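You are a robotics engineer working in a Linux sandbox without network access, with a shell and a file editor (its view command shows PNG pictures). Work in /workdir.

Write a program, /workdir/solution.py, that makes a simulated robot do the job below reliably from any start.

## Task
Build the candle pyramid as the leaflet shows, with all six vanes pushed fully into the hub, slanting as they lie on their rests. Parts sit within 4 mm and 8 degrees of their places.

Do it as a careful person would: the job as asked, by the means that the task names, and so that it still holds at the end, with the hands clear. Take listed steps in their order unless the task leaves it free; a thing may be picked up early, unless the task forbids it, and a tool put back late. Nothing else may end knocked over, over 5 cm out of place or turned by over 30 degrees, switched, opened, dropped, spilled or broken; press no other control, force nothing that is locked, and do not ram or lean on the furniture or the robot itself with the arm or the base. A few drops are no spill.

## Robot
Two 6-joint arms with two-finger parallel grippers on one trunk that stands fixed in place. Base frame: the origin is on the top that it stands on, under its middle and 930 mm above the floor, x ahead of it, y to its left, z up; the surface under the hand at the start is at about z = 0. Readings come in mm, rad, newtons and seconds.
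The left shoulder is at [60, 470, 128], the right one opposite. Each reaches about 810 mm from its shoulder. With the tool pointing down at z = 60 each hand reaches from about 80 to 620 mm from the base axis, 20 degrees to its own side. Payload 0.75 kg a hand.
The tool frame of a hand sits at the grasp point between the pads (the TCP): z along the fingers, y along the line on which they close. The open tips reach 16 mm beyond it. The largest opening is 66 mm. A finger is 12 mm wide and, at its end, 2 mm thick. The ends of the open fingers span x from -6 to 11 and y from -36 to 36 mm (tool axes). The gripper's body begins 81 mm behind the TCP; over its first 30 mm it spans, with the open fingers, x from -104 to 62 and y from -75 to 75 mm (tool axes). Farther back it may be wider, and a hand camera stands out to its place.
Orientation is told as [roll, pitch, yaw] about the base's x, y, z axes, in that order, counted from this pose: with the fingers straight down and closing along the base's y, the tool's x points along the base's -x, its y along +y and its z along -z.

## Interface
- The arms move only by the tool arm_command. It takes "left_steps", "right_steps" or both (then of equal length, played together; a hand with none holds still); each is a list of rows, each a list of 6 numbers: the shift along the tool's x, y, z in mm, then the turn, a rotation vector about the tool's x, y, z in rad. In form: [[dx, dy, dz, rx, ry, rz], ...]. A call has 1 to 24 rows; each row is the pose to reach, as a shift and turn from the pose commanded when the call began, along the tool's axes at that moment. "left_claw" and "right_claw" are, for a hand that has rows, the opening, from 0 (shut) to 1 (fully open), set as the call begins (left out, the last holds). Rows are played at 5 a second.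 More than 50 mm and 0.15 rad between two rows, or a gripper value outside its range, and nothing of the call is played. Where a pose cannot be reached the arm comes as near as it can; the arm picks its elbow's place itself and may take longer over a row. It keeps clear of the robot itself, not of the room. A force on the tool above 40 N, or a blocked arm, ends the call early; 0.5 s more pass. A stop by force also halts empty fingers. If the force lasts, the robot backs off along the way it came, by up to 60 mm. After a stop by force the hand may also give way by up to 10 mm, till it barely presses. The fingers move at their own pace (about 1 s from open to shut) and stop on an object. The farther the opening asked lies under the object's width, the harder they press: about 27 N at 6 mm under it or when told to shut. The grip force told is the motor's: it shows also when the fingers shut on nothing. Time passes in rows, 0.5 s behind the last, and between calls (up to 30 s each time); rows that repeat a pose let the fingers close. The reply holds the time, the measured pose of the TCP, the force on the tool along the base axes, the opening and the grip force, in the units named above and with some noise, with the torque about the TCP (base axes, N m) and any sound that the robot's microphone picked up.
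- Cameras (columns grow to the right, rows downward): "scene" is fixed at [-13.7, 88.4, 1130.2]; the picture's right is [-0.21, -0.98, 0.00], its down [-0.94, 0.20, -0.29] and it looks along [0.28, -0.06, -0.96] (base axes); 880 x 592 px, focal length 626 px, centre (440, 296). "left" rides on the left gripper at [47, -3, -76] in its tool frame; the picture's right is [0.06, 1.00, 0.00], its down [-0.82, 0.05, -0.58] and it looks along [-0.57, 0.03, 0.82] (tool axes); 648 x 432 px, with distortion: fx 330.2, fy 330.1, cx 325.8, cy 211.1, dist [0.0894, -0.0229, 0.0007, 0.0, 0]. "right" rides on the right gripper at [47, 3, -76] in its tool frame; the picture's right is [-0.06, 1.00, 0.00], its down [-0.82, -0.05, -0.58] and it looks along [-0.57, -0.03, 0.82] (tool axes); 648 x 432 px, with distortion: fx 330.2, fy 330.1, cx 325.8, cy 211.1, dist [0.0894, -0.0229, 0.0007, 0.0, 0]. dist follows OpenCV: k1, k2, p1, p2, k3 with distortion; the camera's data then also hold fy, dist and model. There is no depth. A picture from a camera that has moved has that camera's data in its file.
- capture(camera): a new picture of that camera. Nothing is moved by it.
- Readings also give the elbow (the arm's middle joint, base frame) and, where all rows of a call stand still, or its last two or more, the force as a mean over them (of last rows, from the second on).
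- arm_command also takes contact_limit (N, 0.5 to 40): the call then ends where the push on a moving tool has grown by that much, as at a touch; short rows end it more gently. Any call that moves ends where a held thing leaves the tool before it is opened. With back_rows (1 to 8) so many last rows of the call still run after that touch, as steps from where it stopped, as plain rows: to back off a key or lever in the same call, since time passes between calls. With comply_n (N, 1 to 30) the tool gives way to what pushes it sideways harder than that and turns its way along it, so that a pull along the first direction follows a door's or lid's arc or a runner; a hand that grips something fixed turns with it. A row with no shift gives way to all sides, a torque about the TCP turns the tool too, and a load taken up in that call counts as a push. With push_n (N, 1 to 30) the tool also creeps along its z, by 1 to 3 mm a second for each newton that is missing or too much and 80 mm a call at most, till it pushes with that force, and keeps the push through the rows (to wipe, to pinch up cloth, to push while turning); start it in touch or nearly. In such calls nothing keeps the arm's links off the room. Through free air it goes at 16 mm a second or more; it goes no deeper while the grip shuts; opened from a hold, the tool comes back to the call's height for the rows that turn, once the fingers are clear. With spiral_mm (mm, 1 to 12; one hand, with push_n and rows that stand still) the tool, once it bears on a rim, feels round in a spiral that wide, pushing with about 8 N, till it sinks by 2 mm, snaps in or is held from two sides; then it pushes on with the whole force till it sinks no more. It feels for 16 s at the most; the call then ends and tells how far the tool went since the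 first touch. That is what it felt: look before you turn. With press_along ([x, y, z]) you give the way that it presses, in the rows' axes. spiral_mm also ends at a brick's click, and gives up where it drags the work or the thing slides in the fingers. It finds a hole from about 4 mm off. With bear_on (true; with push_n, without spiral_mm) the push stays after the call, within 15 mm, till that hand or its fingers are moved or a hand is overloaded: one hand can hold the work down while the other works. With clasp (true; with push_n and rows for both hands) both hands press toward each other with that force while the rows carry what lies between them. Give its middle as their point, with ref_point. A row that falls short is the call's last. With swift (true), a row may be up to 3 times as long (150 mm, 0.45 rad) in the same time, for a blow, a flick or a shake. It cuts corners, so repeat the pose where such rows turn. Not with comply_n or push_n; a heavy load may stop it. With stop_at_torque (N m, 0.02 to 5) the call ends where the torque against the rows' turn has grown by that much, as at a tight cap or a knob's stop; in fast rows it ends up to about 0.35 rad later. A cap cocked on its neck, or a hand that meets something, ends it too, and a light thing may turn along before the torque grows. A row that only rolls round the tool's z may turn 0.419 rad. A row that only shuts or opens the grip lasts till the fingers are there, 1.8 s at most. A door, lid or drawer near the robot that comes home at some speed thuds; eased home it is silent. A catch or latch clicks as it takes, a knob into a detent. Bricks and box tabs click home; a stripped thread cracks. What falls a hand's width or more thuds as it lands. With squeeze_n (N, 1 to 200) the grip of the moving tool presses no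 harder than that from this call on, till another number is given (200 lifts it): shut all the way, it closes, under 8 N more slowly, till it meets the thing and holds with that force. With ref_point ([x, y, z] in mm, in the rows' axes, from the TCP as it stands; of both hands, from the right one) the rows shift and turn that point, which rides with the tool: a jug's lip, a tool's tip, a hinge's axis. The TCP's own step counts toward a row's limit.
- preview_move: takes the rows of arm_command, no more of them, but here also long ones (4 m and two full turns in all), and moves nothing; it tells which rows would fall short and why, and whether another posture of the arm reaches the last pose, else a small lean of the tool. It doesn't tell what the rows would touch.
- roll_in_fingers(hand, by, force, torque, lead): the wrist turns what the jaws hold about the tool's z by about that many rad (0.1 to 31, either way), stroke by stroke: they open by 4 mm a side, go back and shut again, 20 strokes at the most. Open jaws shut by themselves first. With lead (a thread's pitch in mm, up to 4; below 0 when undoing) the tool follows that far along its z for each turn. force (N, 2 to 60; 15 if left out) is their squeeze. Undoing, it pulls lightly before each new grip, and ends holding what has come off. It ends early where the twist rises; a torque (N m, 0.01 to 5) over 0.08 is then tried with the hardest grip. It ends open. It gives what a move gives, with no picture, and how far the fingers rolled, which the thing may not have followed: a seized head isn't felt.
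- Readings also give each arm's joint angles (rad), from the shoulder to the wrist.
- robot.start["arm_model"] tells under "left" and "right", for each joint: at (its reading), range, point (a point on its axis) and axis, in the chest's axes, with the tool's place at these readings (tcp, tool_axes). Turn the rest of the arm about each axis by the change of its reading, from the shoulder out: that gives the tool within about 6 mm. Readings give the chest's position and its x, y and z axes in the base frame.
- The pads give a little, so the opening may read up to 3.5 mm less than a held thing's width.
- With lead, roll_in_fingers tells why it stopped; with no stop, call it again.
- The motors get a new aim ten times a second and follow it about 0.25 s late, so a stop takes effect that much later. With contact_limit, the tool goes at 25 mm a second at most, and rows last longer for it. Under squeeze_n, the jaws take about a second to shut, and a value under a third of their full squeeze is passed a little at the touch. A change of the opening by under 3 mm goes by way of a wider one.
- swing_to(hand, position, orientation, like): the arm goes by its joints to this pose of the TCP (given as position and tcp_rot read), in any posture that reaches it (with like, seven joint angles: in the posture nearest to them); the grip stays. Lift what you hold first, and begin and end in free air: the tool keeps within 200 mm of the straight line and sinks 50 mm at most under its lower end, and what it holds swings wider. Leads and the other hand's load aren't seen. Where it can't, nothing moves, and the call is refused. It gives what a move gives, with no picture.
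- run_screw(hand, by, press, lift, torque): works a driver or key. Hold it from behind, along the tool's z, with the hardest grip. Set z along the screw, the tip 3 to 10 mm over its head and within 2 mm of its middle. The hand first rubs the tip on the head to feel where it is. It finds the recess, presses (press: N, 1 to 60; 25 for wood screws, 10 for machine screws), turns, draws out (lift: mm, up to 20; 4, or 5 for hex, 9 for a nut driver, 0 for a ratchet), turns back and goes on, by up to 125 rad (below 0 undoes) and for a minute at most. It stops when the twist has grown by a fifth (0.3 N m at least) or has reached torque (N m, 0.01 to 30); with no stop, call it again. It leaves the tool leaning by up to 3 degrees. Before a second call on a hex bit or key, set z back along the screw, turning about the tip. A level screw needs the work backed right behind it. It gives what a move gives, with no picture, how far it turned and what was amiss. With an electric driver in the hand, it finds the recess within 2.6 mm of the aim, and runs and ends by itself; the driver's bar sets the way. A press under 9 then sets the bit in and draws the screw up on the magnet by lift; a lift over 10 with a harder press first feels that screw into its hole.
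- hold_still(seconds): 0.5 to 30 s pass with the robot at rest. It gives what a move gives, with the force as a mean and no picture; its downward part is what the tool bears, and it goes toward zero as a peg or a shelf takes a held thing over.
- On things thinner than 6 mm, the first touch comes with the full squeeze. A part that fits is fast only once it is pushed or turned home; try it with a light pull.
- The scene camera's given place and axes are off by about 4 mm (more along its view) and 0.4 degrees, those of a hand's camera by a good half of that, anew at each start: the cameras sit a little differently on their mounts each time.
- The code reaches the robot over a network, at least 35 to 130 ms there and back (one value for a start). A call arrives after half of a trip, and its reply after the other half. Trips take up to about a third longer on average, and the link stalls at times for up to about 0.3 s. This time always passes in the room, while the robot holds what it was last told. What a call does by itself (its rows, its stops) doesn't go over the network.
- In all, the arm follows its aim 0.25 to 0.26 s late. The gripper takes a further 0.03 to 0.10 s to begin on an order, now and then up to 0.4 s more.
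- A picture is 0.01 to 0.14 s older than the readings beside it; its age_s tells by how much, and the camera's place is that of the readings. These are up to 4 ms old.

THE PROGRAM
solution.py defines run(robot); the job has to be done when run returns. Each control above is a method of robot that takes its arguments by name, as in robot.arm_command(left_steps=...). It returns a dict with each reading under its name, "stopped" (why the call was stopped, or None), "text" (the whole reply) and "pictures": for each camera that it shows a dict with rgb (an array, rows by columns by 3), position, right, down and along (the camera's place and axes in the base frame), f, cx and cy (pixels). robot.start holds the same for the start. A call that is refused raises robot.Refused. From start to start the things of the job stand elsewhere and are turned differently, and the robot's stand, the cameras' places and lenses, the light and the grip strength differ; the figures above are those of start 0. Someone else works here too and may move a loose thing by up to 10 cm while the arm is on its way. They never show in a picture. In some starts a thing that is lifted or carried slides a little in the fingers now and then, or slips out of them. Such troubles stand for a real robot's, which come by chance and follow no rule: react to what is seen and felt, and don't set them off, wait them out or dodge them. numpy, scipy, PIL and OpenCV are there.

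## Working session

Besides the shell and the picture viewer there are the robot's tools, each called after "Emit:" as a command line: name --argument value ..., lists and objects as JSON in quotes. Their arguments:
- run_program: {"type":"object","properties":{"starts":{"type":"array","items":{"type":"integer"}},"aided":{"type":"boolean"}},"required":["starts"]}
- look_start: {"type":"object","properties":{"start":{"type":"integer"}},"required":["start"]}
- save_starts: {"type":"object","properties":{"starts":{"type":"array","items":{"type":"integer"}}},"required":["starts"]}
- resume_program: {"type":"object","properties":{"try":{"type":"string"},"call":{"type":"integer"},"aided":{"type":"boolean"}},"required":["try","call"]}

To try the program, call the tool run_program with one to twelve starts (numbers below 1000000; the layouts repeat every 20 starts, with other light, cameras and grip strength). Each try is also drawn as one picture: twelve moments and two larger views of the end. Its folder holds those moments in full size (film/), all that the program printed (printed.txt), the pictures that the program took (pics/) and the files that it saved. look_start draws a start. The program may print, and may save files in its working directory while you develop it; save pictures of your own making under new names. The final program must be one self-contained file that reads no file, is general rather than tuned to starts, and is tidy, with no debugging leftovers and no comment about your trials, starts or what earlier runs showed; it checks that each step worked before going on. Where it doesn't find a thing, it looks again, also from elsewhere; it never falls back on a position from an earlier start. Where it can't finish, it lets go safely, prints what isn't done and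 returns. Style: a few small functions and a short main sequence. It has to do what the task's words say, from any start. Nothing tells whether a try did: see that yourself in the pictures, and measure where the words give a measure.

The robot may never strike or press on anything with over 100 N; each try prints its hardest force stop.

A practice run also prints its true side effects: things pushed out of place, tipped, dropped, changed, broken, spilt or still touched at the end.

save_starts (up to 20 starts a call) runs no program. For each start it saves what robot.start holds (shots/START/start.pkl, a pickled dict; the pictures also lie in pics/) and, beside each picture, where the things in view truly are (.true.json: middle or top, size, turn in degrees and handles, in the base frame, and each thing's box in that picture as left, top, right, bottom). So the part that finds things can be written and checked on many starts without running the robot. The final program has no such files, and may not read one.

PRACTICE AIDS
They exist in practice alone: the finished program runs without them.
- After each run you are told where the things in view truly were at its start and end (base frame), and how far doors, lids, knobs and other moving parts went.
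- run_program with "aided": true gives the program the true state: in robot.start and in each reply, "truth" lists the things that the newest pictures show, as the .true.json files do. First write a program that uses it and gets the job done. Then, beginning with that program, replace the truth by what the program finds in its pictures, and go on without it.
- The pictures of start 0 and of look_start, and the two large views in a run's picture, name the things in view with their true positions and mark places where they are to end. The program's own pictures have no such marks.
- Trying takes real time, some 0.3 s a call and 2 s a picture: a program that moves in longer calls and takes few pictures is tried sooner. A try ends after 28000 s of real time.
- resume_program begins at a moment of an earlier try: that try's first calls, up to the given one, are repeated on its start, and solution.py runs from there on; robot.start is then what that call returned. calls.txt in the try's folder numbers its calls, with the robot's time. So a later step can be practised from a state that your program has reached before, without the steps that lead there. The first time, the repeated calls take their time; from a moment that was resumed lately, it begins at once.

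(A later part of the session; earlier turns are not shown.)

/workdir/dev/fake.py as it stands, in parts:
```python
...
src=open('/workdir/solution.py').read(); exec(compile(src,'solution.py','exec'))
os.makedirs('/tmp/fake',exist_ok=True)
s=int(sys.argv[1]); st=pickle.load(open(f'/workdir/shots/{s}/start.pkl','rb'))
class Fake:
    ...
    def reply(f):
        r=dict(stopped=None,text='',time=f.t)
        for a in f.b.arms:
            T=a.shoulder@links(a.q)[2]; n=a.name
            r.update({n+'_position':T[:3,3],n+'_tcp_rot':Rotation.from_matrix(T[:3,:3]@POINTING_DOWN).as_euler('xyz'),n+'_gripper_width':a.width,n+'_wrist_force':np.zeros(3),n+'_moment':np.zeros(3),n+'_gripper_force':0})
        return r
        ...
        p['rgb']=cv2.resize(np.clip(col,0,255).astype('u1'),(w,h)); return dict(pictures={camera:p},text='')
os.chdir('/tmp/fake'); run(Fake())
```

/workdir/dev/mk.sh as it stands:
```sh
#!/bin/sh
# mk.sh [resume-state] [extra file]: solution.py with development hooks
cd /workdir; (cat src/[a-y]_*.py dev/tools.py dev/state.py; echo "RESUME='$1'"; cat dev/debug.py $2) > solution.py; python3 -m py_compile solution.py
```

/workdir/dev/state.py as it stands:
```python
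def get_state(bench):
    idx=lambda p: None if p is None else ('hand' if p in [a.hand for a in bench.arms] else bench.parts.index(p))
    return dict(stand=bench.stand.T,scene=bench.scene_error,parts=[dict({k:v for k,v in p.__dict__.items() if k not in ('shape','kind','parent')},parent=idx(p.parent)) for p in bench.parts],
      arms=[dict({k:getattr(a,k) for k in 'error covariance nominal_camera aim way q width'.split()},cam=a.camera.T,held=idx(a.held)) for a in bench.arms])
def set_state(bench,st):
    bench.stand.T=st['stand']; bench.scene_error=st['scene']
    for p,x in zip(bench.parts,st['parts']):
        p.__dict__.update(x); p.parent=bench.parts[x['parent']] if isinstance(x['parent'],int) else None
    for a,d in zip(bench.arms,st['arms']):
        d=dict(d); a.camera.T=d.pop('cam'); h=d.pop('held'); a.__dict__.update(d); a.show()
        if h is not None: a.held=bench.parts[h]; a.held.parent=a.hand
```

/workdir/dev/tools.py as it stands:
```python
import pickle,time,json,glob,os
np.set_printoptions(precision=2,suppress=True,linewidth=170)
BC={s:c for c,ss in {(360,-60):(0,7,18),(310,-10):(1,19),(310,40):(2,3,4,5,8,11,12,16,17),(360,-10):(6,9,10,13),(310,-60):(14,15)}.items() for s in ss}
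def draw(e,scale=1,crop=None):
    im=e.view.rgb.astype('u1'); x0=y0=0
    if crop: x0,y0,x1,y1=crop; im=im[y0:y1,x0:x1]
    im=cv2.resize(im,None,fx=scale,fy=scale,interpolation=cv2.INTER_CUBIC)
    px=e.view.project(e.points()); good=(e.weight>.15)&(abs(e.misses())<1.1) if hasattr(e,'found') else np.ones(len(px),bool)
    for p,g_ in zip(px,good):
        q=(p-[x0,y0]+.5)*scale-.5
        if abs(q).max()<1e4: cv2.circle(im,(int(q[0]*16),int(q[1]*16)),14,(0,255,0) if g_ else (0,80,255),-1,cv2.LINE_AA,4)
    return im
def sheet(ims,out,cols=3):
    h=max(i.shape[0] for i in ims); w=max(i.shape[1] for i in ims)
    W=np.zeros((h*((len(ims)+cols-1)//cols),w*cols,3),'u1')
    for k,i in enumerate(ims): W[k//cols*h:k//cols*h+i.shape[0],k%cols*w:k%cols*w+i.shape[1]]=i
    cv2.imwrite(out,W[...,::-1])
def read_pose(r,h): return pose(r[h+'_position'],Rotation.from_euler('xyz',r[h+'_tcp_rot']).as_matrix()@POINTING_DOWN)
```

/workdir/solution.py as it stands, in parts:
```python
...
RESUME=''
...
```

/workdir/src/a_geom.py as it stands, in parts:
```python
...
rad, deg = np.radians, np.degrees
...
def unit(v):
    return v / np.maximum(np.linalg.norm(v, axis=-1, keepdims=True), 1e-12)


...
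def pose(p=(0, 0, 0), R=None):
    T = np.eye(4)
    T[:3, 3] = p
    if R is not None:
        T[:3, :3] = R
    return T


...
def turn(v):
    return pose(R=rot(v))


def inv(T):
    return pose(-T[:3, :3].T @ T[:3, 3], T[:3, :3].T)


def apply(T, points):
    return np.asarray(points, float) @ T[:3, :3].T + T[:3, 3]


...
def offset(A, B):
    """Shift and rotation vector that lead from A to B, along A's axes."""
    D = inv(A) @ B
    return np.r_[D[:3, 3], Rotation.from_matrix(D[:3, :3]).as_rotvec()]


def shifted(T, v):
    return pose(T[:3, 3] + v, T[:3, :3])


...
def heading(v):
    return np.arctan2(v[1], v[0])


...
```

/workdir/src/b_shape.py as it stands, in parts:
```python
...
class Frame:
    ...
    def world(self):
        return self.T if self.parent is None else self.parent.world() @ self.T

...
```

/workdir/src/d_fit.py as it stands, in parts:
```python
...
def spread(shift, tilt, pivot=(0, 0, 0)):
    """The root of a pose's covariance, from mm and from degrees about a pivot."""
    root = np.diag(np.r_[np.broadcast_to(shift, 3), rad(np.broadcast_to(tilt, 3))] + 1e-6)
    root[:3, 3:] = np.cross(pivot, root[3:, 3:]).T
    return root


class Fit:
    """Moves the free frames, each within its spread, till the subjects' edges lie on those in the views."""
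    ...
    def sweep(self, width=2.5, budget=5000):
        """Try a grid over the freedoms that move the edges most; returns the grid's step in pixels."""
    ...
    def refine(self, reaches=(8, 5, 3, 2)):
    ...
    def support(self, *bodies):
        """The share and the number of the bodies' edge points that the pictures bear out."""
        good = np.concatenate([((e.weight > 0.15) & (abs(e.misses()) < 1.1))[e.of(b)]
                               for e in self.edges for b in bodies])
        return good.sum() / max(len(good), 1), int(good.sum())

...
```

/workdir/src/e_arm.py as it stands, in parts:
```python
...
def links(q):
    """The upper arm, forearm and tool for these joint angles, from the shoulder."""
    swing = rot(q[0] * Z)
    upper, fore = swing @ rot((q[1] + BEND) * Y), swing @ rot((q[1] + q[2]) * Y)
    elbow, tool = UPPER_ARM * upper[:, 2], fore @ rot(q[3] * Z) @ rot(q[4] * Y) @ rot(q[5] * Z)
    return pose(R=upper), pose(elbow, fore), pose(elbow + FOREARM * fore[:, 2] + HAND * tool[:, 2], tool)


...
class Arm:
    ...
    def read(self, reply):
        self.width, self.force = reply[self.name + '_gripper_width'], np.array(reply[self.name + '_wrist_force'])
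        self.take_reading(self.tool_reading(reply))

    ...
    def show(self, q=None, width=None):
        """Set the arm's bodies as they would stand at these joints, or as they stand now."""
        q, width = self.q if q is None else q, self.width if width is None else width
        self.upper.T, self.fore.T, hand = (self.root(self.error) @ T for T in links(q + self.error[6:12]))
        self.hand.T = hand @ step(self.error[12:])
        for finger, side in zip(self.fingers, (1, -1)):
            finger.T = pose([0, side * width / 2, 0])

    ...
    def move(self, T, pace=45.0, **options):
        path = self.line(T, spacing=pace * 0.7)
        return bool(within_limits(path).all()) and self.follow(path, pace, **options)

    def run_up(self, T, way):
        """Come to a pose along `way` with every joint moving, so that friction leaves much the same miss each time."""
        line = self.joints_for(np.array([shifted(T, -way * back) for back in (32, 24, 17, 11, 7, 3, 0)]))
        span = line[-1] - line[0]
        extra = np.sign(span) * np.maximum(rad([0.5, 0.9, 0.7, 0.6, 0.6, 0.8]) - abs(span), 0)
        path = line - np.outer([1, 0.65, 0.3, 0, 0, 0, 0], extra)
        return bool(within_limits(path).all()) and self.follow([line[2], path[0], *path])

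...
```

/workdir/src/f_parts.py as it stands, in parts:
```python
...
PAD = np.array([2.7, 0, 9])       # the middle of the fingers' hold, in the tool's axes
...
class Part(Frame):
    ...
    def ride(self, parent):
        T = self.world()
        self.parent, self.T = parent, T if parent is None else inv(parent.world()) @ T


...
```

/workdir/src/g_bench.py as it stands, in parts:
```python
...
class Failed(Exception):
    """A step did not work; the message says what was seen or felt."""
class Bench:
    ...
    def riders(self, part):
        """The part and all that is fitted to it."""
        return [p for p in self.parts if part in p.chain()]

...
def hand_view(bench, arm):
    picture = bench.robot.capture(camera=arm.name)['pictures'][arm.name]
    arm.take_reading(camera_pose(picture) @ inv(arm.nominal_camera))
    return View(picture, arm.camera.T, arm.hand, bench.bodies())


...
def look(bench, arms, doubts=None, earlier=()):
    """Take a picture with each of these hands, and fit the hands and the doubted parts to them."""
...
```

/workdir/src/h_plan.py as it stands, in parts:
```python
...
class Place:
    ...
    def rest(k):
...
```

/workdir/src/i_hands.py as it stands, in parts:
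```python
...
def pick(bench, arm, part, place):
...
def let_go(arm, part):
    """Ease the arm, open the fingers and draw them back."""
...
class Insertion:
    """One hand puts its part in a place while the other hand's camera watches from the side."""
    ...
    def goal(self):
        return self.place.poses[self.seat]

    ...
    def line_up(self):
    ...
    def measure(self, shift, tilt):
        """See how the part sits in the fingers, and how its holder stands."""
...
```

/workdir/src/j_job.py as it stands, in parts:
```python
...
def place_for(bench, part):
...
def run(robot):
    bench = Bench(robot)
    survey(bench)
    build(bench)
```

View /tmp/a.png

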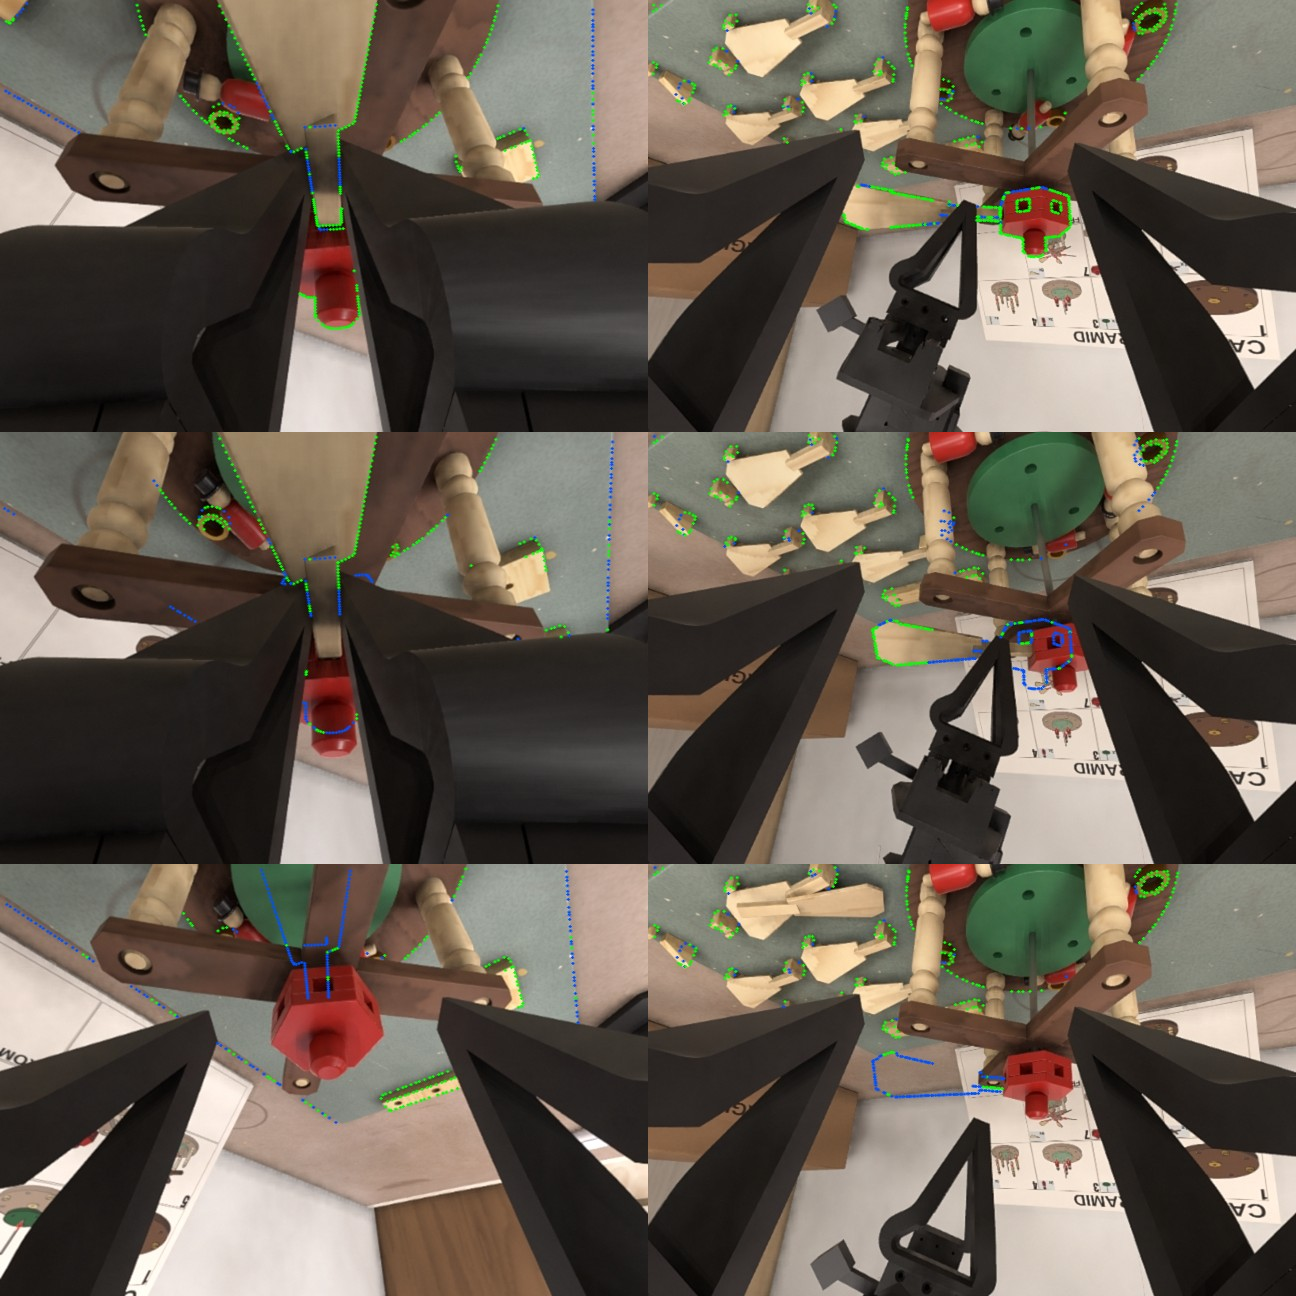

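```bash
cd /workdir && ls runs/013_start16/pics | grep png | tail -42 | tr '\n' ' '; python3 -c "
import cv2,numpy as np
def crop(f,x,y,w,h,s):
    im=cv2.imread('runs/013_start16/pics/'+f)[y:y+h,x:x+w]; im=(255*(im/255.)**0.7).astype('u1'); return cv2.resize(im,None,fx=s,fy=s,interpolation=cv2.INTER_CUBIC)
a=crop('382_right.png',250,80,160,130,4) if False else None
import glob
print(sorted(glob.glob('runs/013_start16/pics/3[2-8]*.png')))
"
```

```text
373_right.png 383_right.png 384_left.png 386_right.png 387_left.png 391_right.png 392_left.png 397_right.png 398_left.png 400_right.png 410_right.png 411_left.png 413_right.png 414_left.png 418_right.png 419_left.png 424_right.png 425_left.png 427_right.png 437_right.png 438_left.png 440_right.png 441_left.png 445_right.png 446_left.png 450_right.png 451_left.png 454_right.png 455_left.png 460_right.png 461_left.png 466_right.png 467_left.png 469_right.png 479_right.png 480_left.png 482_right.png 483_left.png 487_right.png 488_left.png 493_right.png 494_left.png ['runs/013_start16/pics/322_left.png', 'runs/013_start16/pics/323_right.png', 'runs/013_start16/pics/325_left.png', 'runs/013_start16/pics/326_right.png', 'runs/013_start16/pics/330_left.png', 'runs/013_start16/pics/331_right.png', 'runs/013_start16/pics/337_left.png', 'runs/013_start16/pics/338_right.png', 'runs/013_start16/pics/340_left.png', 'runs/013_start16/pics/350_left.png', 'runs/013_start16/pics/351_right.png', 'runs/013_start16/pics/353_left.png', 'runs/013_start16/pics/354_right.png', 'runs/013_start16/pics/359_left.png', 'runs/013_start16/pics/360_right.png', 'runs/013_start16/pics/365_left.png', 'runs/013_start16/pics/366_right.png', 'runs/013_start16/pics/369_right.png', 'runs/013_start16/pics/371_right.png', 'runs/013_start16/pics/373_right.png', 'runs/013_start16/pics/383_right.png',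 'runs/013_start16/pics/384_left.png', 'runs/013_start16/pics/386_right.png', 'runs/013_start16/pics/387_left.png']
```

```bash
cd /workdir && head -30 runs/013_start16/calls.txt | cut -c1-200; sed -n '350,420p' runs/013_start16/calls.txt | cut -c1-160; wc -l runs/013_start16/calls.txt; ls runs/013_start16/S*
```

```text
1 0.1 s capture
2 1.9 s swing_to
3 6.0 s arm_command
4 6.9 s swing_to
5 8.8 s arm_command
6 8.9 s capture
7 9.5 s capture
8 12.0 s arm_command
9 14.6 s hold_still
10 14.6 s capture
11 17.7 s arm_command
12 17.7 s capture
13 21.0 s arm_command
14 21.1 s capture
15 24.4 s arm_command
16 24.5 s capture
17 26.5 s arm_command
18 26.6 s capture
19 29.3 s arm_command
20 29.3 s capture
21 32.0 s arm_command
22 32.7 s arm_command
23 35.3 s hold_still
24 35.4 s capture
25 38.0 s arm_command
26 38.0 s capture
27 41.1 s arm_command
28 41.1 s capture
29 42.9 s arm_command
30 43.0 s capture
350 529.9 s arm_command
351 530.8 s arm_command
352 532.4 s arm_command
353 533.8 s arm_command
354 533.8 s capture
355 533.9 s capture
356 537.2 s arm_command
357 537.3 s capture
358 538.9 s arm_command
359 541.3 s arm_command
360 542.5 s arm_command
361 543.6 s arm_command
362 545.4 s arm_command
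363 548.1 s arm_command
364 550.1 s arm_command
365 552.5 s arm_command
366 552.6 s capture
367 552.7 s capture
368 555.8 s arm_command
369 555.8 s capture
370 555.9 s capture
371 559.0 s arm_command
372 560.5 s arm_command
373 561.7 s arm_command
374 561.8 s capture
375 561.8 s capture
376 563.3 s arm_command
377 564.3 s arm_command
378 565.9 s arm_command
379 567.2 s arm_command
380 567.3 s capture
381 567.4 s capture
382 571.5 s arm_command
383 571.6 s capture
384 573.2 s arm_command
385 575.6 s arm_command
386 576.8 s arm_command
387 578.0 s arm_command
388 579.7 s arm_command
389 582.1 s arm_command
390 584.4 s arm_command
391 586.7 s arm_command
392 586.8 s capture
393 586.9 s capture
394 590.1 s arm_command
395 590.1 s capture
396 590.2 s capture
397 593.4 s arm_command
398 595.0 s arm_command
399 596.3 s arm_command
400 596.4 s capture
401 596.5 s capture
402 601.6 s arm_command
403 602.6 s arm_command
404 605.0 s arm_command
405 605.0 s capture
406 605.1 s capture
407 608.3 s arm_command
408 608.3 s capture
409 608.4 s capture
410 611.5 s arm_command
411 613.9 s arm_command
412 615.7 s arm_command
413 618.0 s arm_command
414 618.1 s capture
415 618.2 s capture
416 619.7 s arm_command
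417 620.7 s arm_command
418 622.2 s arm_command
419 623.6 s arm_command
420 623.7 s capture
447 runs/013_start16/calls.txt
runs/013_start16/S0035.pkl
runs/013_start16/S0064.pkl
runs/013_start16/S0125.pkl
runs/013_start16/S0159.pkl
runs/013_start16/S0193.pkl
runs/013_start16/S0219.pkl
runs/013_start16/S0245.pkl
runs/013_start16/S0272.pkl
runs/013_start16/S0298.pkl
runs/013_start16/S0325.pkl
runs/013_start16/S0355.pkl
runs/013_start16/S0381.pkl
runs/013_start16/S0421.pkl
runs/013_start16/S0447.pkl
```

```bash
cd /workdir && cat > dev/replay.py <<'EOF'
"Replay the saved looks of a run offline."
exec(open('/workdir/dev/dv.py').read())
exec(open('/workdir/dev/state.py').read())
def picfiles(run):
    "call number -> picture file (without ending)"
    calls=[int(l.split()[0]) for l in open(f'/workdir/runs/{run}/calls.txt') if 'capture' in l]
    fs=sorted((f[:-4] for f in glob.glob(f'/workdir/runs/{run}/pics/*.png') if not os.path.basename(f).startswith('000')),key=lambda f:int(os.path.basename(f).split('_')[0]))
    return dict(zip(calls[::-1],fs[::-1]))
def picture(run,call):
    f=picfiles(run)[call]; p=json.load(open(f+'.json')); p['rgb']=cv2.imread(f+'.png')[...,::-1]; return p
class Tape:
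    def __init__(s,run,call): s.start=pickle.load(open('/workdir/shots/0/start.pkl','rb')); s.call=call; s.run=run
    def capture(s,camera):
        s.call+=1; assert picfiles(s.run)[s.call].endswith(camera); return dict(pictures={camera:picture(s.run,s.call)})
def restore(run,k):
    K=pickle.load(open(f'/workdir/runs/{run}/K{k:03d}.pkl','rb'))
    b=Bench(Tape(run,K['call'])); set_state(b,K['state'])
    return b,[getattr(b,h) for h in K['arms']],{(b.base if i=='base' else b.parts[i]):r for i,r in K['doubts']}
def zoom(rgb,x,y,w,h,s,gamma=.75):
    im=(255*(np.asarray(rgb)[y:y+h,x:x+w]/255.)**gamma).astype('u1'); return cv2.resize(im,None,fx=s,fy=s,interpolation=cv2.INTER_CUBIC)
EOF
cat dev/dv.py; cat > /tmp/t.py <<'EOF'
exec(open('/workdir/dev/replay.py').read())
R='013_start16'
P=lambda c: picture(R,c)['rgb']
sheet([zoom(P(380),260,80,150,140,4),zoom(P(381),320,160,150,140,4),zoom(P(369),260,130,150,200,3),zoom(P(370),290,150,150,140,4),zoom(P(374),260,130,150,200,3),zoom(P(375),310,150,150,140,4)],'/tmp/a.png',3)
EOF
export OMP_NUM_THREADS=1; python3 /tmp/t.py
```

```text
import sys,pickle,time,json,glob
for f in sorted(glob.glob('/workdir/src/[a-y]_*.py')): exec(compile(open(f).read(),f,'exec'))
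exec(open('/workdir/dev/tools.py').read())
```

View /tmp/a.png

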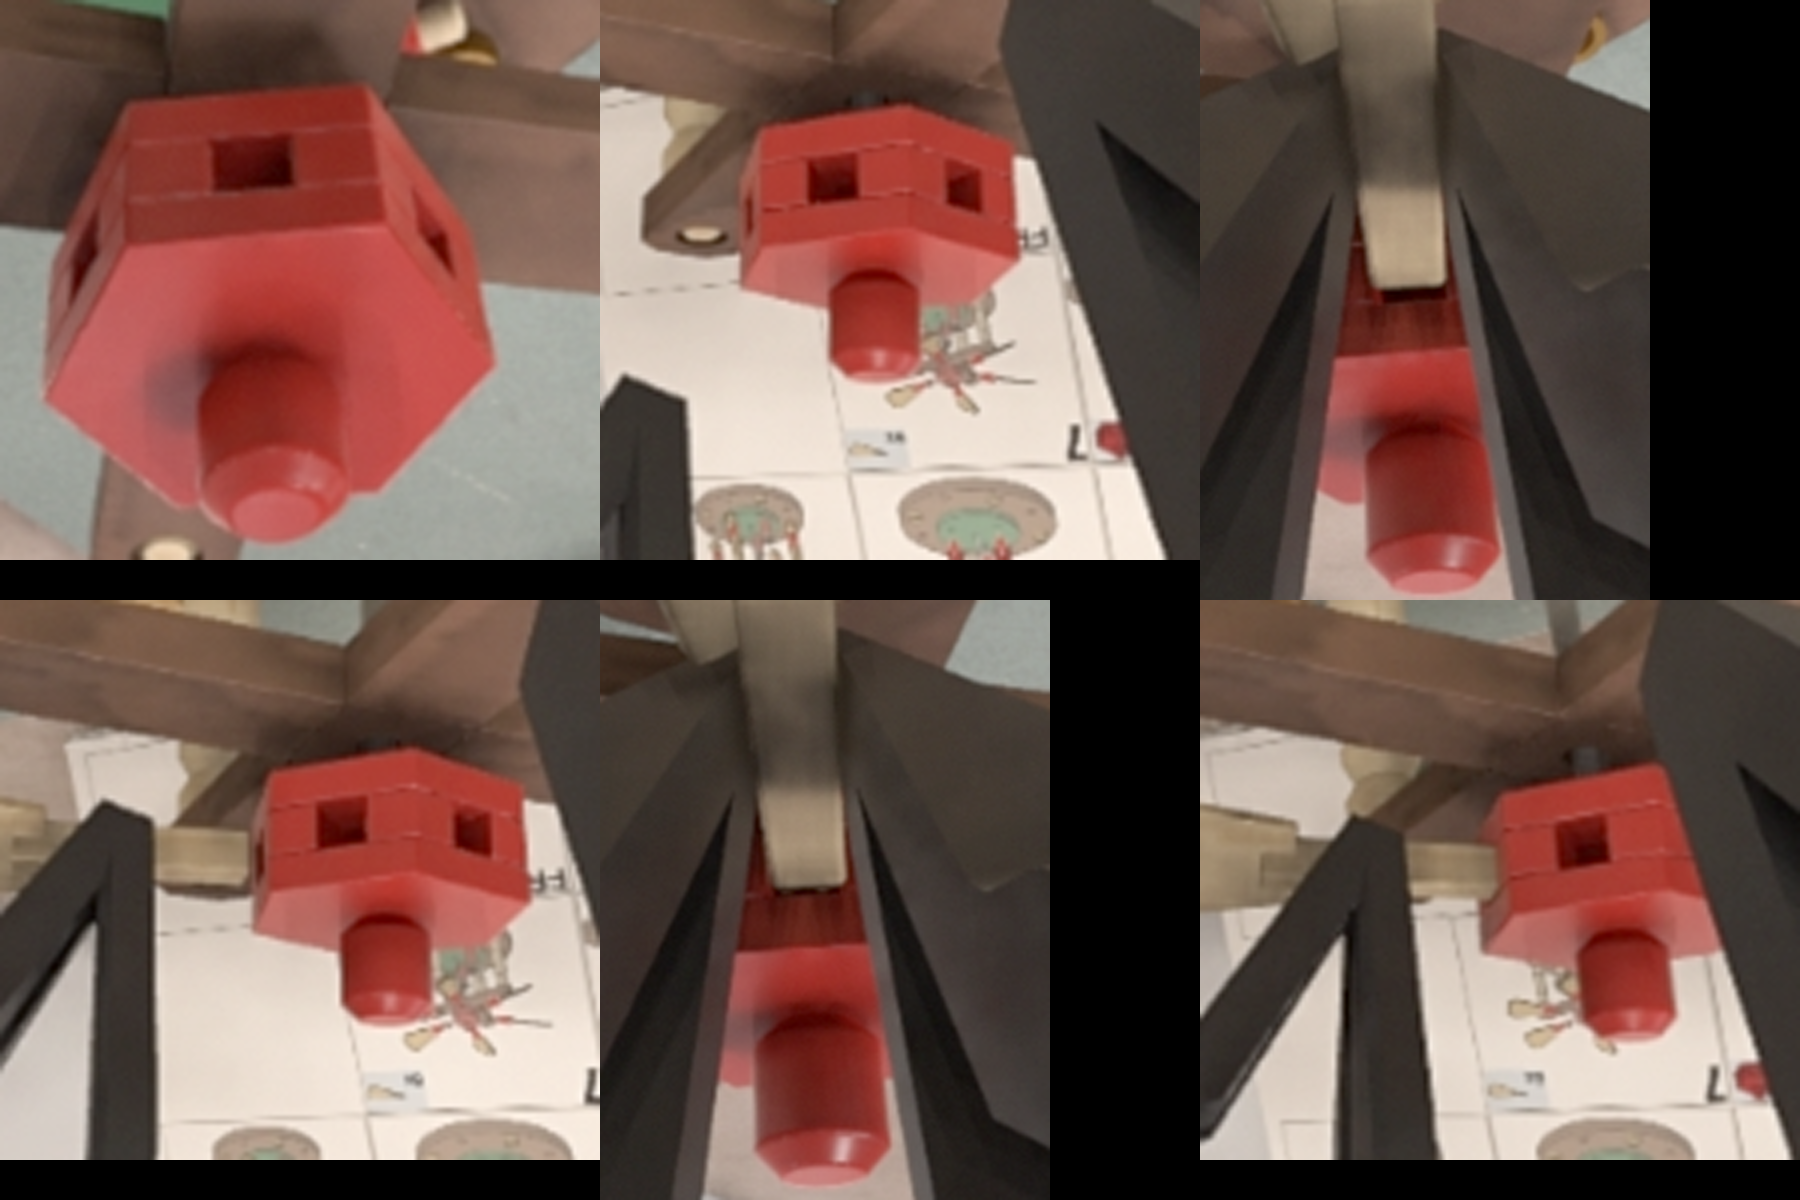

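```bash
cd /workdir && for r in runs/0*; do echo $r $(tail -1 $r/calls.txt) $(ls $r/pics/*.png | wc -l) $(stat -c %y $r/calls.txt | cut -c12-19) $(ls -tr $r/* -d | head -1 | xargs stat -c %y | cut -c12-19); done; ls -l --time-style=full-iso runs/013_start16 | awk '{print $7,$9}' | grep -e L00 -e L05 -e L09 | cut -c1-8,19-; ls -l --time-style=full-iso solution.py; nproc; grep -o 'cpu[0-9.]*' runs/013_start16/printed.txt | cut -c4- | paste -sd+ | bc
```

```text
runs/002_start0 29 22.0 s capture 18 00:00:00 00:00:00
runs/003_start17 166 176.5 s capture 46 00:00:00 00:00:00
runs/004_start17 174 186.6 s capture 48 00:00:00 00:00:00
runs/005_start17 32 33.4 s hold_still 3 00:00:00 00:00:00
runs/005_start3 32 36.1 s hold_still 3 00:00:00 00:00:00
runs/006_start17 87 91.2 s hold_still 3 00:00:00 00:00:00
runs/006_start3 87 97.3 s hold_still 3 00:00:00 00:00:00
runs/007_start17 18 42.8 s arm_command 3 00:00:00 00:00:00
runs/007_start3 3 3.3 s preview_move 3 00:00:00 00:00:00
runs/008_start17 23 63.2 s arm_command 3 00:00:00 00:00:00
runs/008_start3 80 98.9 s arm_command 3 00:00:00 00:00:00
runs/009_start16 206 277.7 s capture 73 00:00:00 00:00:00
runs/009_start17 206 276.1 s capture 75 00:00:00 00:00:00
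runs/010_start16 1 0.1 s capture 4 00:00:00 00:00:00
runs/010_start17 1 0.1 s capture 4 00:00:00 00:00:00
runs/011_start16 68 113.0 s hold_still 4 00:00:00 00:00:00
runs/011_start17 111 198.3 s arm_command 4 00:00:00 00:00:00
runs/012_start16 158 257.3 s hold_still 4 00:00:00 00:00:00
runs/012_start17 158 255.7 s hold_still 4 00:00:00 00:00:00
runs/013_start16 447 662.5 s capture 166 00:00:00 00:00:00
runs/013_start17 141 208.1 s capture 58 00:00:00 00:00:00
07:07:05 L001.jpg
07:07:11 L002.jpg
07:07:16 L003.jpg
07:07:20 L004.jpg
07:07:25 L005.jpg
07:07:38 L006.jpg
07:07:43 L007.jpg
07:07:47 L008.jpg
07:07:53 L009.jpg
07:17:46 L050.jpg
07:17:57 L051.jpg
07:18:23 L052.jpg
07:18:32 L053.jpg
07:18:46 L054.jpg
07:18:59 L055.jpg
07:19:10 L056.jpg
07:19:38 L057.jpg
07:19:49 L058.jpg
07:20:07 L059.jpg
07:28:07 L090.jpg
07:28:13 L091.jpg
07:28:48 L092.jpg
07:28:56 L093.jpg
07:29:16 L094.jpg
07:29:28 L095.jpg
-rw-r--r-- 1 agent agent 77266 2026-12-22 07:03:40.082593748 +0000 solution.py
2bash: bc: command not found
```

```bash
cd /workdir && cat > dev/x1.py <<'EOF'

NP=[0]
def peek(job,tag):
    bench,arm,part=job.bench,job.arm,job.part; hub=bench.hub
    views=[hand_view(bench,a) for a in (arm,job.watcher)]
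    f=Fit(views,bench.riders(hub),{hub:hub.spread(3,[1.5,1.5,5])})
    if f.sweep()>3: f.sweep(.5)
    f.refine((6,3))
    fit=Fit(views,bench.riders(hub)+[part],{hub:hub.spread(3,[2,2,6]),part:part.spread(.5,1.5,apply(inv(part.T),PAD)),job.watcher.hand:spread(.3,.05)}).refine((4,3,2))
    o=offset(job.goal()@pose(14*X),part.world()); NP[0]+=1
    print('  peek%d %s c%d: out %.2f lat %.2f up %.2f rpy'%(NP[0],tag,NCALL[0],*o[:3]),deg(o[3:]),'hub moved',(hub.T[:3,3]-job.rest[:3,3])@job.S[:3,:3],'yaw %.1f'%deg(heading(hub.T[:3,0])),'sup %.2f %.2f'%(fit.support(hub)[0],fit.support(part)[0]),'F',arm.force@job.S[:3,:3])
    cv2.imwrite('P%03d.jpg'%NP[0],np.hstack([draw(e) for e in fit.edges])[...,::-1],[1,90])
    job.watcher.show()
    return o
def vane_try(bench,part):
    arm=bench.right; hub=bench.hub
    place=place_for(bench,part); pick(bench,arm,part,place)
    job=Insertion(bench,arm,place); job.line_up()
    def at(out,up,pitch): return shifted(job.S@pose([out,0,up])@turn(rad(pitch)*Y)@inv(part.T),job.nudge)
    def read(tag):
        o=offset(job.S,part.world()); print('  read',tag,o[:3],deg(o[3:])); return o
    job.nudge=np.zeros(3)
    for attempt in range(3):
        job.rest=hub.T.copy(); job.S=job.goal()@pose(14*X); way=job.S[:3,:3]@unit(np.array([-1,0,-1.3]))
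        for k in range(2):
            arm.run_up(at(3.5,7.6,5),way); o=read('hover'); job.nudge-=.8*job.S[:3,:3]@(o[:3]-[3.5,0,7.6])
            if k==0:
                job.measure(.7,1.5); job.rest=hub.T.copy(); job.S=job.goal()@pose(14*X)
        arm.run_up(at(-3.5,-1.5,5),way); read('stroke'); o=peek(job,'stroke')
        if o[0]>-1.3:
            arm.move(at(-4,-3,5),2.0); read('down'); o=peek(job,'down')
        if o[0]<-1.3: break
        arm.move(at(10,5,5),10.); job.measure(.7,1.5)
    else: raise Failed('not in')
    for out in (-7,-11,-15,-18,-21):
        arm.move(at(out,0,0),2.0); read('push %d'%out); o=peek(job,'push')
        if -(out-o[0])>7: break
    arm.move(at(o[0],0,0),2.0); read('relax'); peek(job,'relax')
    arm.move(at(o[0]+4,0,0),2.0); read('pull'); o=peek(job,'pull')
    arm.move(at(o[0]-7,0,0),2.0); read('push'); o=peek(job,'push')
    arm.move(at(o[0],0,0),2.0); read('relax'); peek(job,'relax')
    let_go(arm,part); hub.T=job.rest.copy()
    look(bench,[arm,job.watcher],{part:part.spread(2,3),hub:hub.spread(1,[1,1,5])})
    print('  let go',offset(job.goal()@pose(14*X),part.world()))
    part.sure=part.fitted=True; part.ride(hub)
def resumed(bench):
    for part in bench.vanes[:2]: vane_try(bench,part)
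EOF
dev/mk.sh 013_start16/S0355.pkl dev/x1.py && sed -n 1,3p dev/fake.py >/dev/null; cat > /tmp/fk.py <<'EOF'
import sys,re
src=open('/workdir/dev/fake.py').read().replace("os.chdir('/tmp/fake'); run(Fake())","")
exec(src)
os.chdir('/tmp/fake'); f=Fake()
if RESUME:
    stt=pickle.load(open('/workdir/runs/'+RESUME,'rb')); set_state(f.b,stt)
    for a in f.b.arms:
        a.error=np.zeros(18); a.camera.T=a.nominal_camera; f.cmd[a.name]=a.shoulder@links(a.aim)[2]; a.show()
        stt['arms'][a is f.b.right].update(error=np.zeros(18),cam=a.nominal_camera)
    def load_state(b,_): set_state(b,pickle.loads(pickle.dumps(stt)))
    f.start=dict(st,**f.reply())
run(f)
EOF
cp /tmp/fk.py dev/fk.py; export OMP_NUM_THREADS=1; timeout 500 python3 -u dev/fk.py 16 2>&1 | tail -40 | cut -c1-200
```

```text
  read pull [-16.85   0.     0.17] [-0.07  0.01  0.04]
  peek8 pull c40: out -16.69 lat -0.01 up 0.02 rpy [-0.19 -0.21 -0.42] hub moved [-0.15  0.    0.1 ] yaw -179.7 sup 0.99 0.94 F [0. 0. 0.]
  read push [-23.65  -0.49  -0.02] [-0.04 -0.01  0.01]
  peek9 push c43: out -23.55 lat -0.32 up -0.27 rpy [ 0.3  -0.32 -0.37] hub moved [-0.25 -0.2   0.03] yaw -179.8 sup 0.99 0.92 F [0. 0. 0.]
  read relax [-23.8   -0.1   -1.06] [-0.03 -0.14 -0.04]
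  peek10 relax c46: out -23.47 lat 0.06 up -0.86 rpy [-0.31 -0.14 -0.8 ] hub moved [-0.39 -0.12 -0.06] yaw -179.4 sup 0.96 0.91 F [0. 0. 0.]
 look4 c52 t42 r 0.1mm 0.03d l 0.0mm 0.01d marks 0.98/404 | vane 0.92/216 d0.4,0.4 [  1.1   0.8 176.3] tilt0.7 yaw-120.0 | hub 0.99/373 d0.1,0.3 [  0.4  -0.5 166. ] tilt0.8 yaw-179.9 cpu1.0
  let go [-23.44  -0.17  -0.74   0.     0.01  -0.  ]
 grasp vane [ -30. -262.   30.] tilt0.0 yaw-90.0 az90 lean25 dn cost 2.6 cpu0.1
 look5 c54 t44 r 0.1mm 0.04d marks 0.95/381 | vane 0.98/128 d0.2,0.6 [ -30.1 -261.9   30.1] tilt0.6 yaw-89.9 cpu0.5
   close in [ 0.  0. -0.]
   close in [ 0.  0. -0.]
  gripped 6.5
   hover 12 ahead 12.0 aside [ 0.    0.   -0.05] nudge [-0.   -0.    0.03] F [0. 0. 0.]
 look6 c64 t59 r 0.1mm 0.02d l 0.2mm 0.02d marks 1.00/427 | vane 0.97/216 d0.3,0.3 [ 17.7 -30.1 176.6] tilt0.7 yaw-60.0 | hub 0.96/219 d0.1,0.2 [  0.3  -0.5 166. ] tilt0.9 yaw-179.8 cpu1.1
  read hover [3.5  0.01 7.55] [-0.  5. -0.]
 look7 c67 t61 r 0.1mm 0.01d l 0.0mm 0.01d marks 0.99/391 | vane 0.96/215 d0.1,0.2 [ 13.4 -22.5 184.2] tilt5.7 yaw-59.8 | hub 0.98/201 d0.1,0.0 [  0.4  -0.5 165.9] tilt0.9 yaw-179.8 cpu1.1
  read hover [3.5  0.   7.59] [-0.  5. -0.]
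  read stroke [-3.5 -0.  -1.5] [-0.  5. -0.]
  peek11 stroke c71: out -3.32 lat 0.28 up -1.39 rpy [-0.56  5.05  0.05] hub moved [-0.11 -0.31 -0.11] yaw -179.8 sup 0.97 0.99 F [0. 0. 0.]
  read push -7 [-7. -0. -0.] [-0. -0. -0.]
  peek12 push c74: out -7.03 lat 0.26 up -0.30 rpy [ 0.07 -0.31  0.03] hub moved [-0.16 -0.25  0.05] yaw -179.8 sup 0.97 0.97 F [0. 0. 0.]
  read push -11 [-10.62   0.17  -0.23] [ 0.04 -0.12 -0.01]
  peek13 push c77: out -10.32 lat 0.49 up -0.01 rpy [-0.26 -0.12  0.05] hub moved [-0.25 -0.35 -0.1 ] yaw -179.8 sup 0.96 0.97 F [0. 0. 0.]
  read push -15 [-14.99  -0.08  -0.01] [-0.02 -0.    0.01]
  peek14 push c80: out -14.74 lat 0.19 up 0.33 rpy [0.08 0.08 0.09] hub moved [-0.18 -0.32 -0.08] yaw -179.8 sup 0.94 0.97 F [0. 0. 0.]
  read push -18 [-18.  -0.  -0.] [-0. -0. -0.]
  peek15 push c83: out -17.94 lat 0.14 up -0.01 rpy [ 0.06 -0.09  0.05] hub moved [-0.03 -0.11 -0.02] yaw -179.9 sup 0.97 0.99 F [0. 0. 0.]
  read push -21 [-20.84   0.07  -0.09] [ 0.01 -0.05 -0.01]
  peek16 push c86: out -20.87 lat 0.25 up -0.22 rpy [ 0.09 -0.15  0.01] hub moved [-0.   -0.11  0.01] yaw -179.9 sup 0.95 0.99 F [0. 0. 0.]
  read relax [-21.51  -0.4   -0.04] [-0.03 -0.01  0.01]
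  peek17 relax c89: out -21.53 lat -0.34 up 0.04 rpy [0.05 0.06 0.15] hub moved [ 0.06 -0.04 -0.04] yaw -179.9 sup 0.97 0.99 F [0. 0. 0.]
  read pull [-16.87  -0.02   0.18] [0.01 0.   0.  ]
  peek18 pull c92: out -16.91 lat 0.33 up 0.12 rpy [-0.18 -0.04  0.07] hub moved [-0.08 -0.38 -0.04] yaw -179.8 sup 0.96 0.99 F [0. 0. 0.]
  read push [-24.16  -0.12   0.14] [-0.04  0.07  0.01]
  peek19 push c95: out -24.25 lat 0.09 up -0.04 rpy [-0.16 -0.02  0.01] hub moved [ 0.15 -0.09  0.08] yaw -179.9 sup 0.96 0.98 F [0. 0. 0.]
  read relax [-24.24  -0.07   0.11] [-0.06 -0.08 -0.11]
  peek20 relax c98: out -24.32 lat 0.03 up 0.01 rpy [-0.07 -0.19  0.01] hub moved [ 0.08 -0.1   0.08] yaw -179.9 sup 0.96 0.97 F [0. 0. 0.]
 look8 c104 t85 r 0.1mm 0.02d l 0.0mm 0.01d marks 0.98/387 | vane 0.96/184 d0.6,0.5 [ -0.7   1.7 176.7] tilt0.4 yaw-60.0 | hub 0.97/338 d0.1,0.1 [  0.3  -0.5 165.9] tilt0.9 yaw-179.9 cpu1.1
  let go [-24.56   0.18  -0.32   0.    -0.01  -0.  ]
```

```bash
cd /workdir && grep -c vane_try solution.py && grep -n "^RESUME" solution.py
```

```text
2
1600:RESUME='013_start16/S0355.pkl'
```

Emit:
resume_program --try "013_start16" --call 355

```text
start 16: the program ran to its end; ended at 640 s after 104 calls; force stops 0; side effects: none; picture: runs/014_start16/film.png
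truly, at the start (base frame, mm): green turntable middle [121.0, 88.0, 79.0], turned -8.0 degrees; carol singer middle [400.0, -253.0, 42.0], turned 32.0 degrees; carol singer middle [399.0, -172.0, 42.0], turned 118.0 degrees; carol singer middle [229.0, -364.0, 30.0], turned -30.0 degrees; turned pillar middle [220.0, 385.0, 81.0], turned -90.0 degrees; turned pillar middle [280.0, 385.0, 81.0], turned -90.0 degrees; turned pillar middle [340.0, 385.0, 81.0], turned -90.0 degrees; turned pillar middle [400.0, 385.0, 81.0], turned -90.0 degrees; roof cross middle [422.0, 255.0, 18.0], turned -45.0 degrees; vane hub middle [385.0, -384.0, 20.0], turned 160.0 degrees; pyramid vane middle [209.0, -145.0, 30.0], turned -91.0 degrees; pyramid vane middle [209.0, -277.0, 30.0], turned -91.0 degrees; pyramid vane middle [279.0, -145.0, 30.0], turned -91.0 degrees; pyramid vane middle [279.0, -277.0, 30.0], turned -91.0 degrees; pyramid vane middle [349.0, -145.0, 30.0], turned -91.0 degrees; pyramid vane middle [349.0, -277.0, 30.0], turned -91.0 degrees
truly, at the end (base frame, mm): green turntable middle [311.0, 41.0, 103.0], turned 47.0 degrees; carol singer middle [240.0, 12.0, 42.0], turned -9.0 degrees; carol singer middle [330.0, 104.0, 42.0], turned 75.0 degrees; carol singer middle [377.0, 30.0, 42.0], turned -180.0 degrees; turned pillar middle [370.0, -20.0, 87.0], turned 0.0 degrees; turned pillar middle [370.0, 100.0, 87.0], turned -91.0 degrees; turned pillar middle [250.0, -20.0, 87.0], turned 164.0 degrees; turned pillar middle [250.0, 101.0, 87.0], turned 164.0 degrees; roof cross middle [310.0, 41.0, 148.0], turned -45.0 degrees; vane hub middle [310.0, 40.0, 186.0], turned -61.0 degrees; pyramid vane middle [209.0, -145.0, 30.0], turned -91.0 degrees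; pyramid vane middle [278.0, -17.0, 171.0], turned -119.0 degrees; pyramid vane middle [279.0, -145.0, 30.0], turned -91.0 degrees; pyramid vane middle [340.0, -15.0, 173.0], turned -62.0 degrees; pyramid vane middle [349.0, -145.0, 30.0], turned -91.0 degrees; pyramid vane middle [349.0, -277.0, 30.0], turned -91.0 degrees
d marks 0.78/320 | vane 0.60/141 d0.2,0.5 [ 11.7 -22.5 183.1] tilt7.0 yaw-61.7 | hub 0.86/212 d0.1,0.3 [  0.2   0.5 166.1] tilt2.6 yaw178.0 cpu0.6
  read hover [2.15 0.82 7.31] [0.11 4.74 0.03]
  read stroke [-1.25  1.05 -0.51] [0.43 4.79 0.01]
  peek11 stroke c426: out -2.31 lat -0.28 up 0.07 rpy [ 0.09  3.13 -2.37] hub moved [-0.58  1.02  0.02] yaw -179.6 sup 0.86 0.56 F [-0.91  3.83  4.56]
  read push -7 [-6.39  0.17  0.58] [ 0.05 -0.33 -0.02]
  peek12 push c429: out -7.80 lat -0.59 up 0.22 rpy [-1.46 -0.82 -1.02] hub moved [ 0.26  1.33 -0.03] yaw 179.0 sup 0.75 0.54 F [  6.61 -13.41  -2.88]
  read push -11 [-8.33  1.29  0.34] [ 0.08 -0.36 -0.2 ]
  peek13 push c432: out -8.52 lat 0.90 up 0.10 rpy [-0.7  -1.04  1.09] hub moved [-1.7   0.95  0.19] yaw 176.7 sup 0.70 0.54 F [  6.21 -12.98  -3.81]
  read push -15 [-13.65   0.62   1.12] [-0.04 -0.2  -0.21]
  peek14 push c435: out -9.80 lat -1.31 up 0.33 rpy [-2.31 -0.25 -4.58] hub moved [-5.63  1.82  0.67] yaw -177.7 sup 0.66 0.56 F [  7.32 -13.    -3.57]
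  read push -18 [-15.51  -0.5    1.51] [-0.25 -0.3  -0.22]
  peek15 push c438: out -13.96 lat -1.37 up 0.66 rpy [-4.37  0.57 -1.63] hub moved [-3.21  1.47  0.66] yaw 179.4 sup 0.62 0.59 F [  6.53 -10.56  -4.87]
  read push -21 [-17.35  -0.71   1.76] [-0.11 -0.24 -0.12]
  peek16 push c441: out -14.17 lat -1.60 up 0.49 rpy [-5.94  2.94  0.85] hub moved [-4.07  2.51  0.53] yaw 176.6 sup 0.53 0.58 F [  6.09 -10.78  -5.28]
  read relax [-12.95   0.81   0.5 ] [ 0.15 -0.27 -0.06]
  peek17 relax c444: out -14.75 lat -2.26 up -0.00 rpy [-6.78  2.47  1.47] hub moved [1.07 5.08 0.4 ] yaw 176.0 sup 0.48 0.55 F [-8.47 14.41  3.09]
  read pull [-10.87   0.09   0.48] [ 0.29 -0.31  0.15]
  peek18 pull c447: out -14.60 lat -2.34 up 0.13 rpy [-6.38  1.94  2.2 ] hub moved [3.03 3.95 0.39] yaw 175.7 sup 0.51 0.56 F [-8.45 14.97  4.08]
  read push [-18.73   0.79   1.49] [ 0.29 -0.12  0.23]
  peek19 push c450: out -14.19 lat -1.61 up 0.29 rpy [-5.28  1.69 -0.87] hub moved [-5.8   3.98  0.59] yaw 178.5 sup 0.50 0.54 F [  7.33 -12.65  -2.28]
  read relax [-13.13   0.82   0.61] [ 0.22 -0.46 -0.11]
  peek20 relax c453: out -14.96 lat -1.80 up -0.26 rpy [-5.9   1.54  0.61] hub moved [0.85 4.16 0.54] yaw 176.9 sup 0.51 0.51 F [-8.47 14.77  4.68]
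 look8 c459 t640 r 1.0mm 0.23d l 0.1mm 0.05d marks 0.80/353 | vane 0.68/155 d0.9,2.5 [  4.4  -7.1 176.9] tilt4.4 yaw-61.8 | hub 0.83/372 d0.5,1.2 [  0.4   0.9 165.8] tilt2.8 yaw179.1 cpu0.7
  let go [-13.42   0.07   0.38   0.     0.04  -0.02]
```

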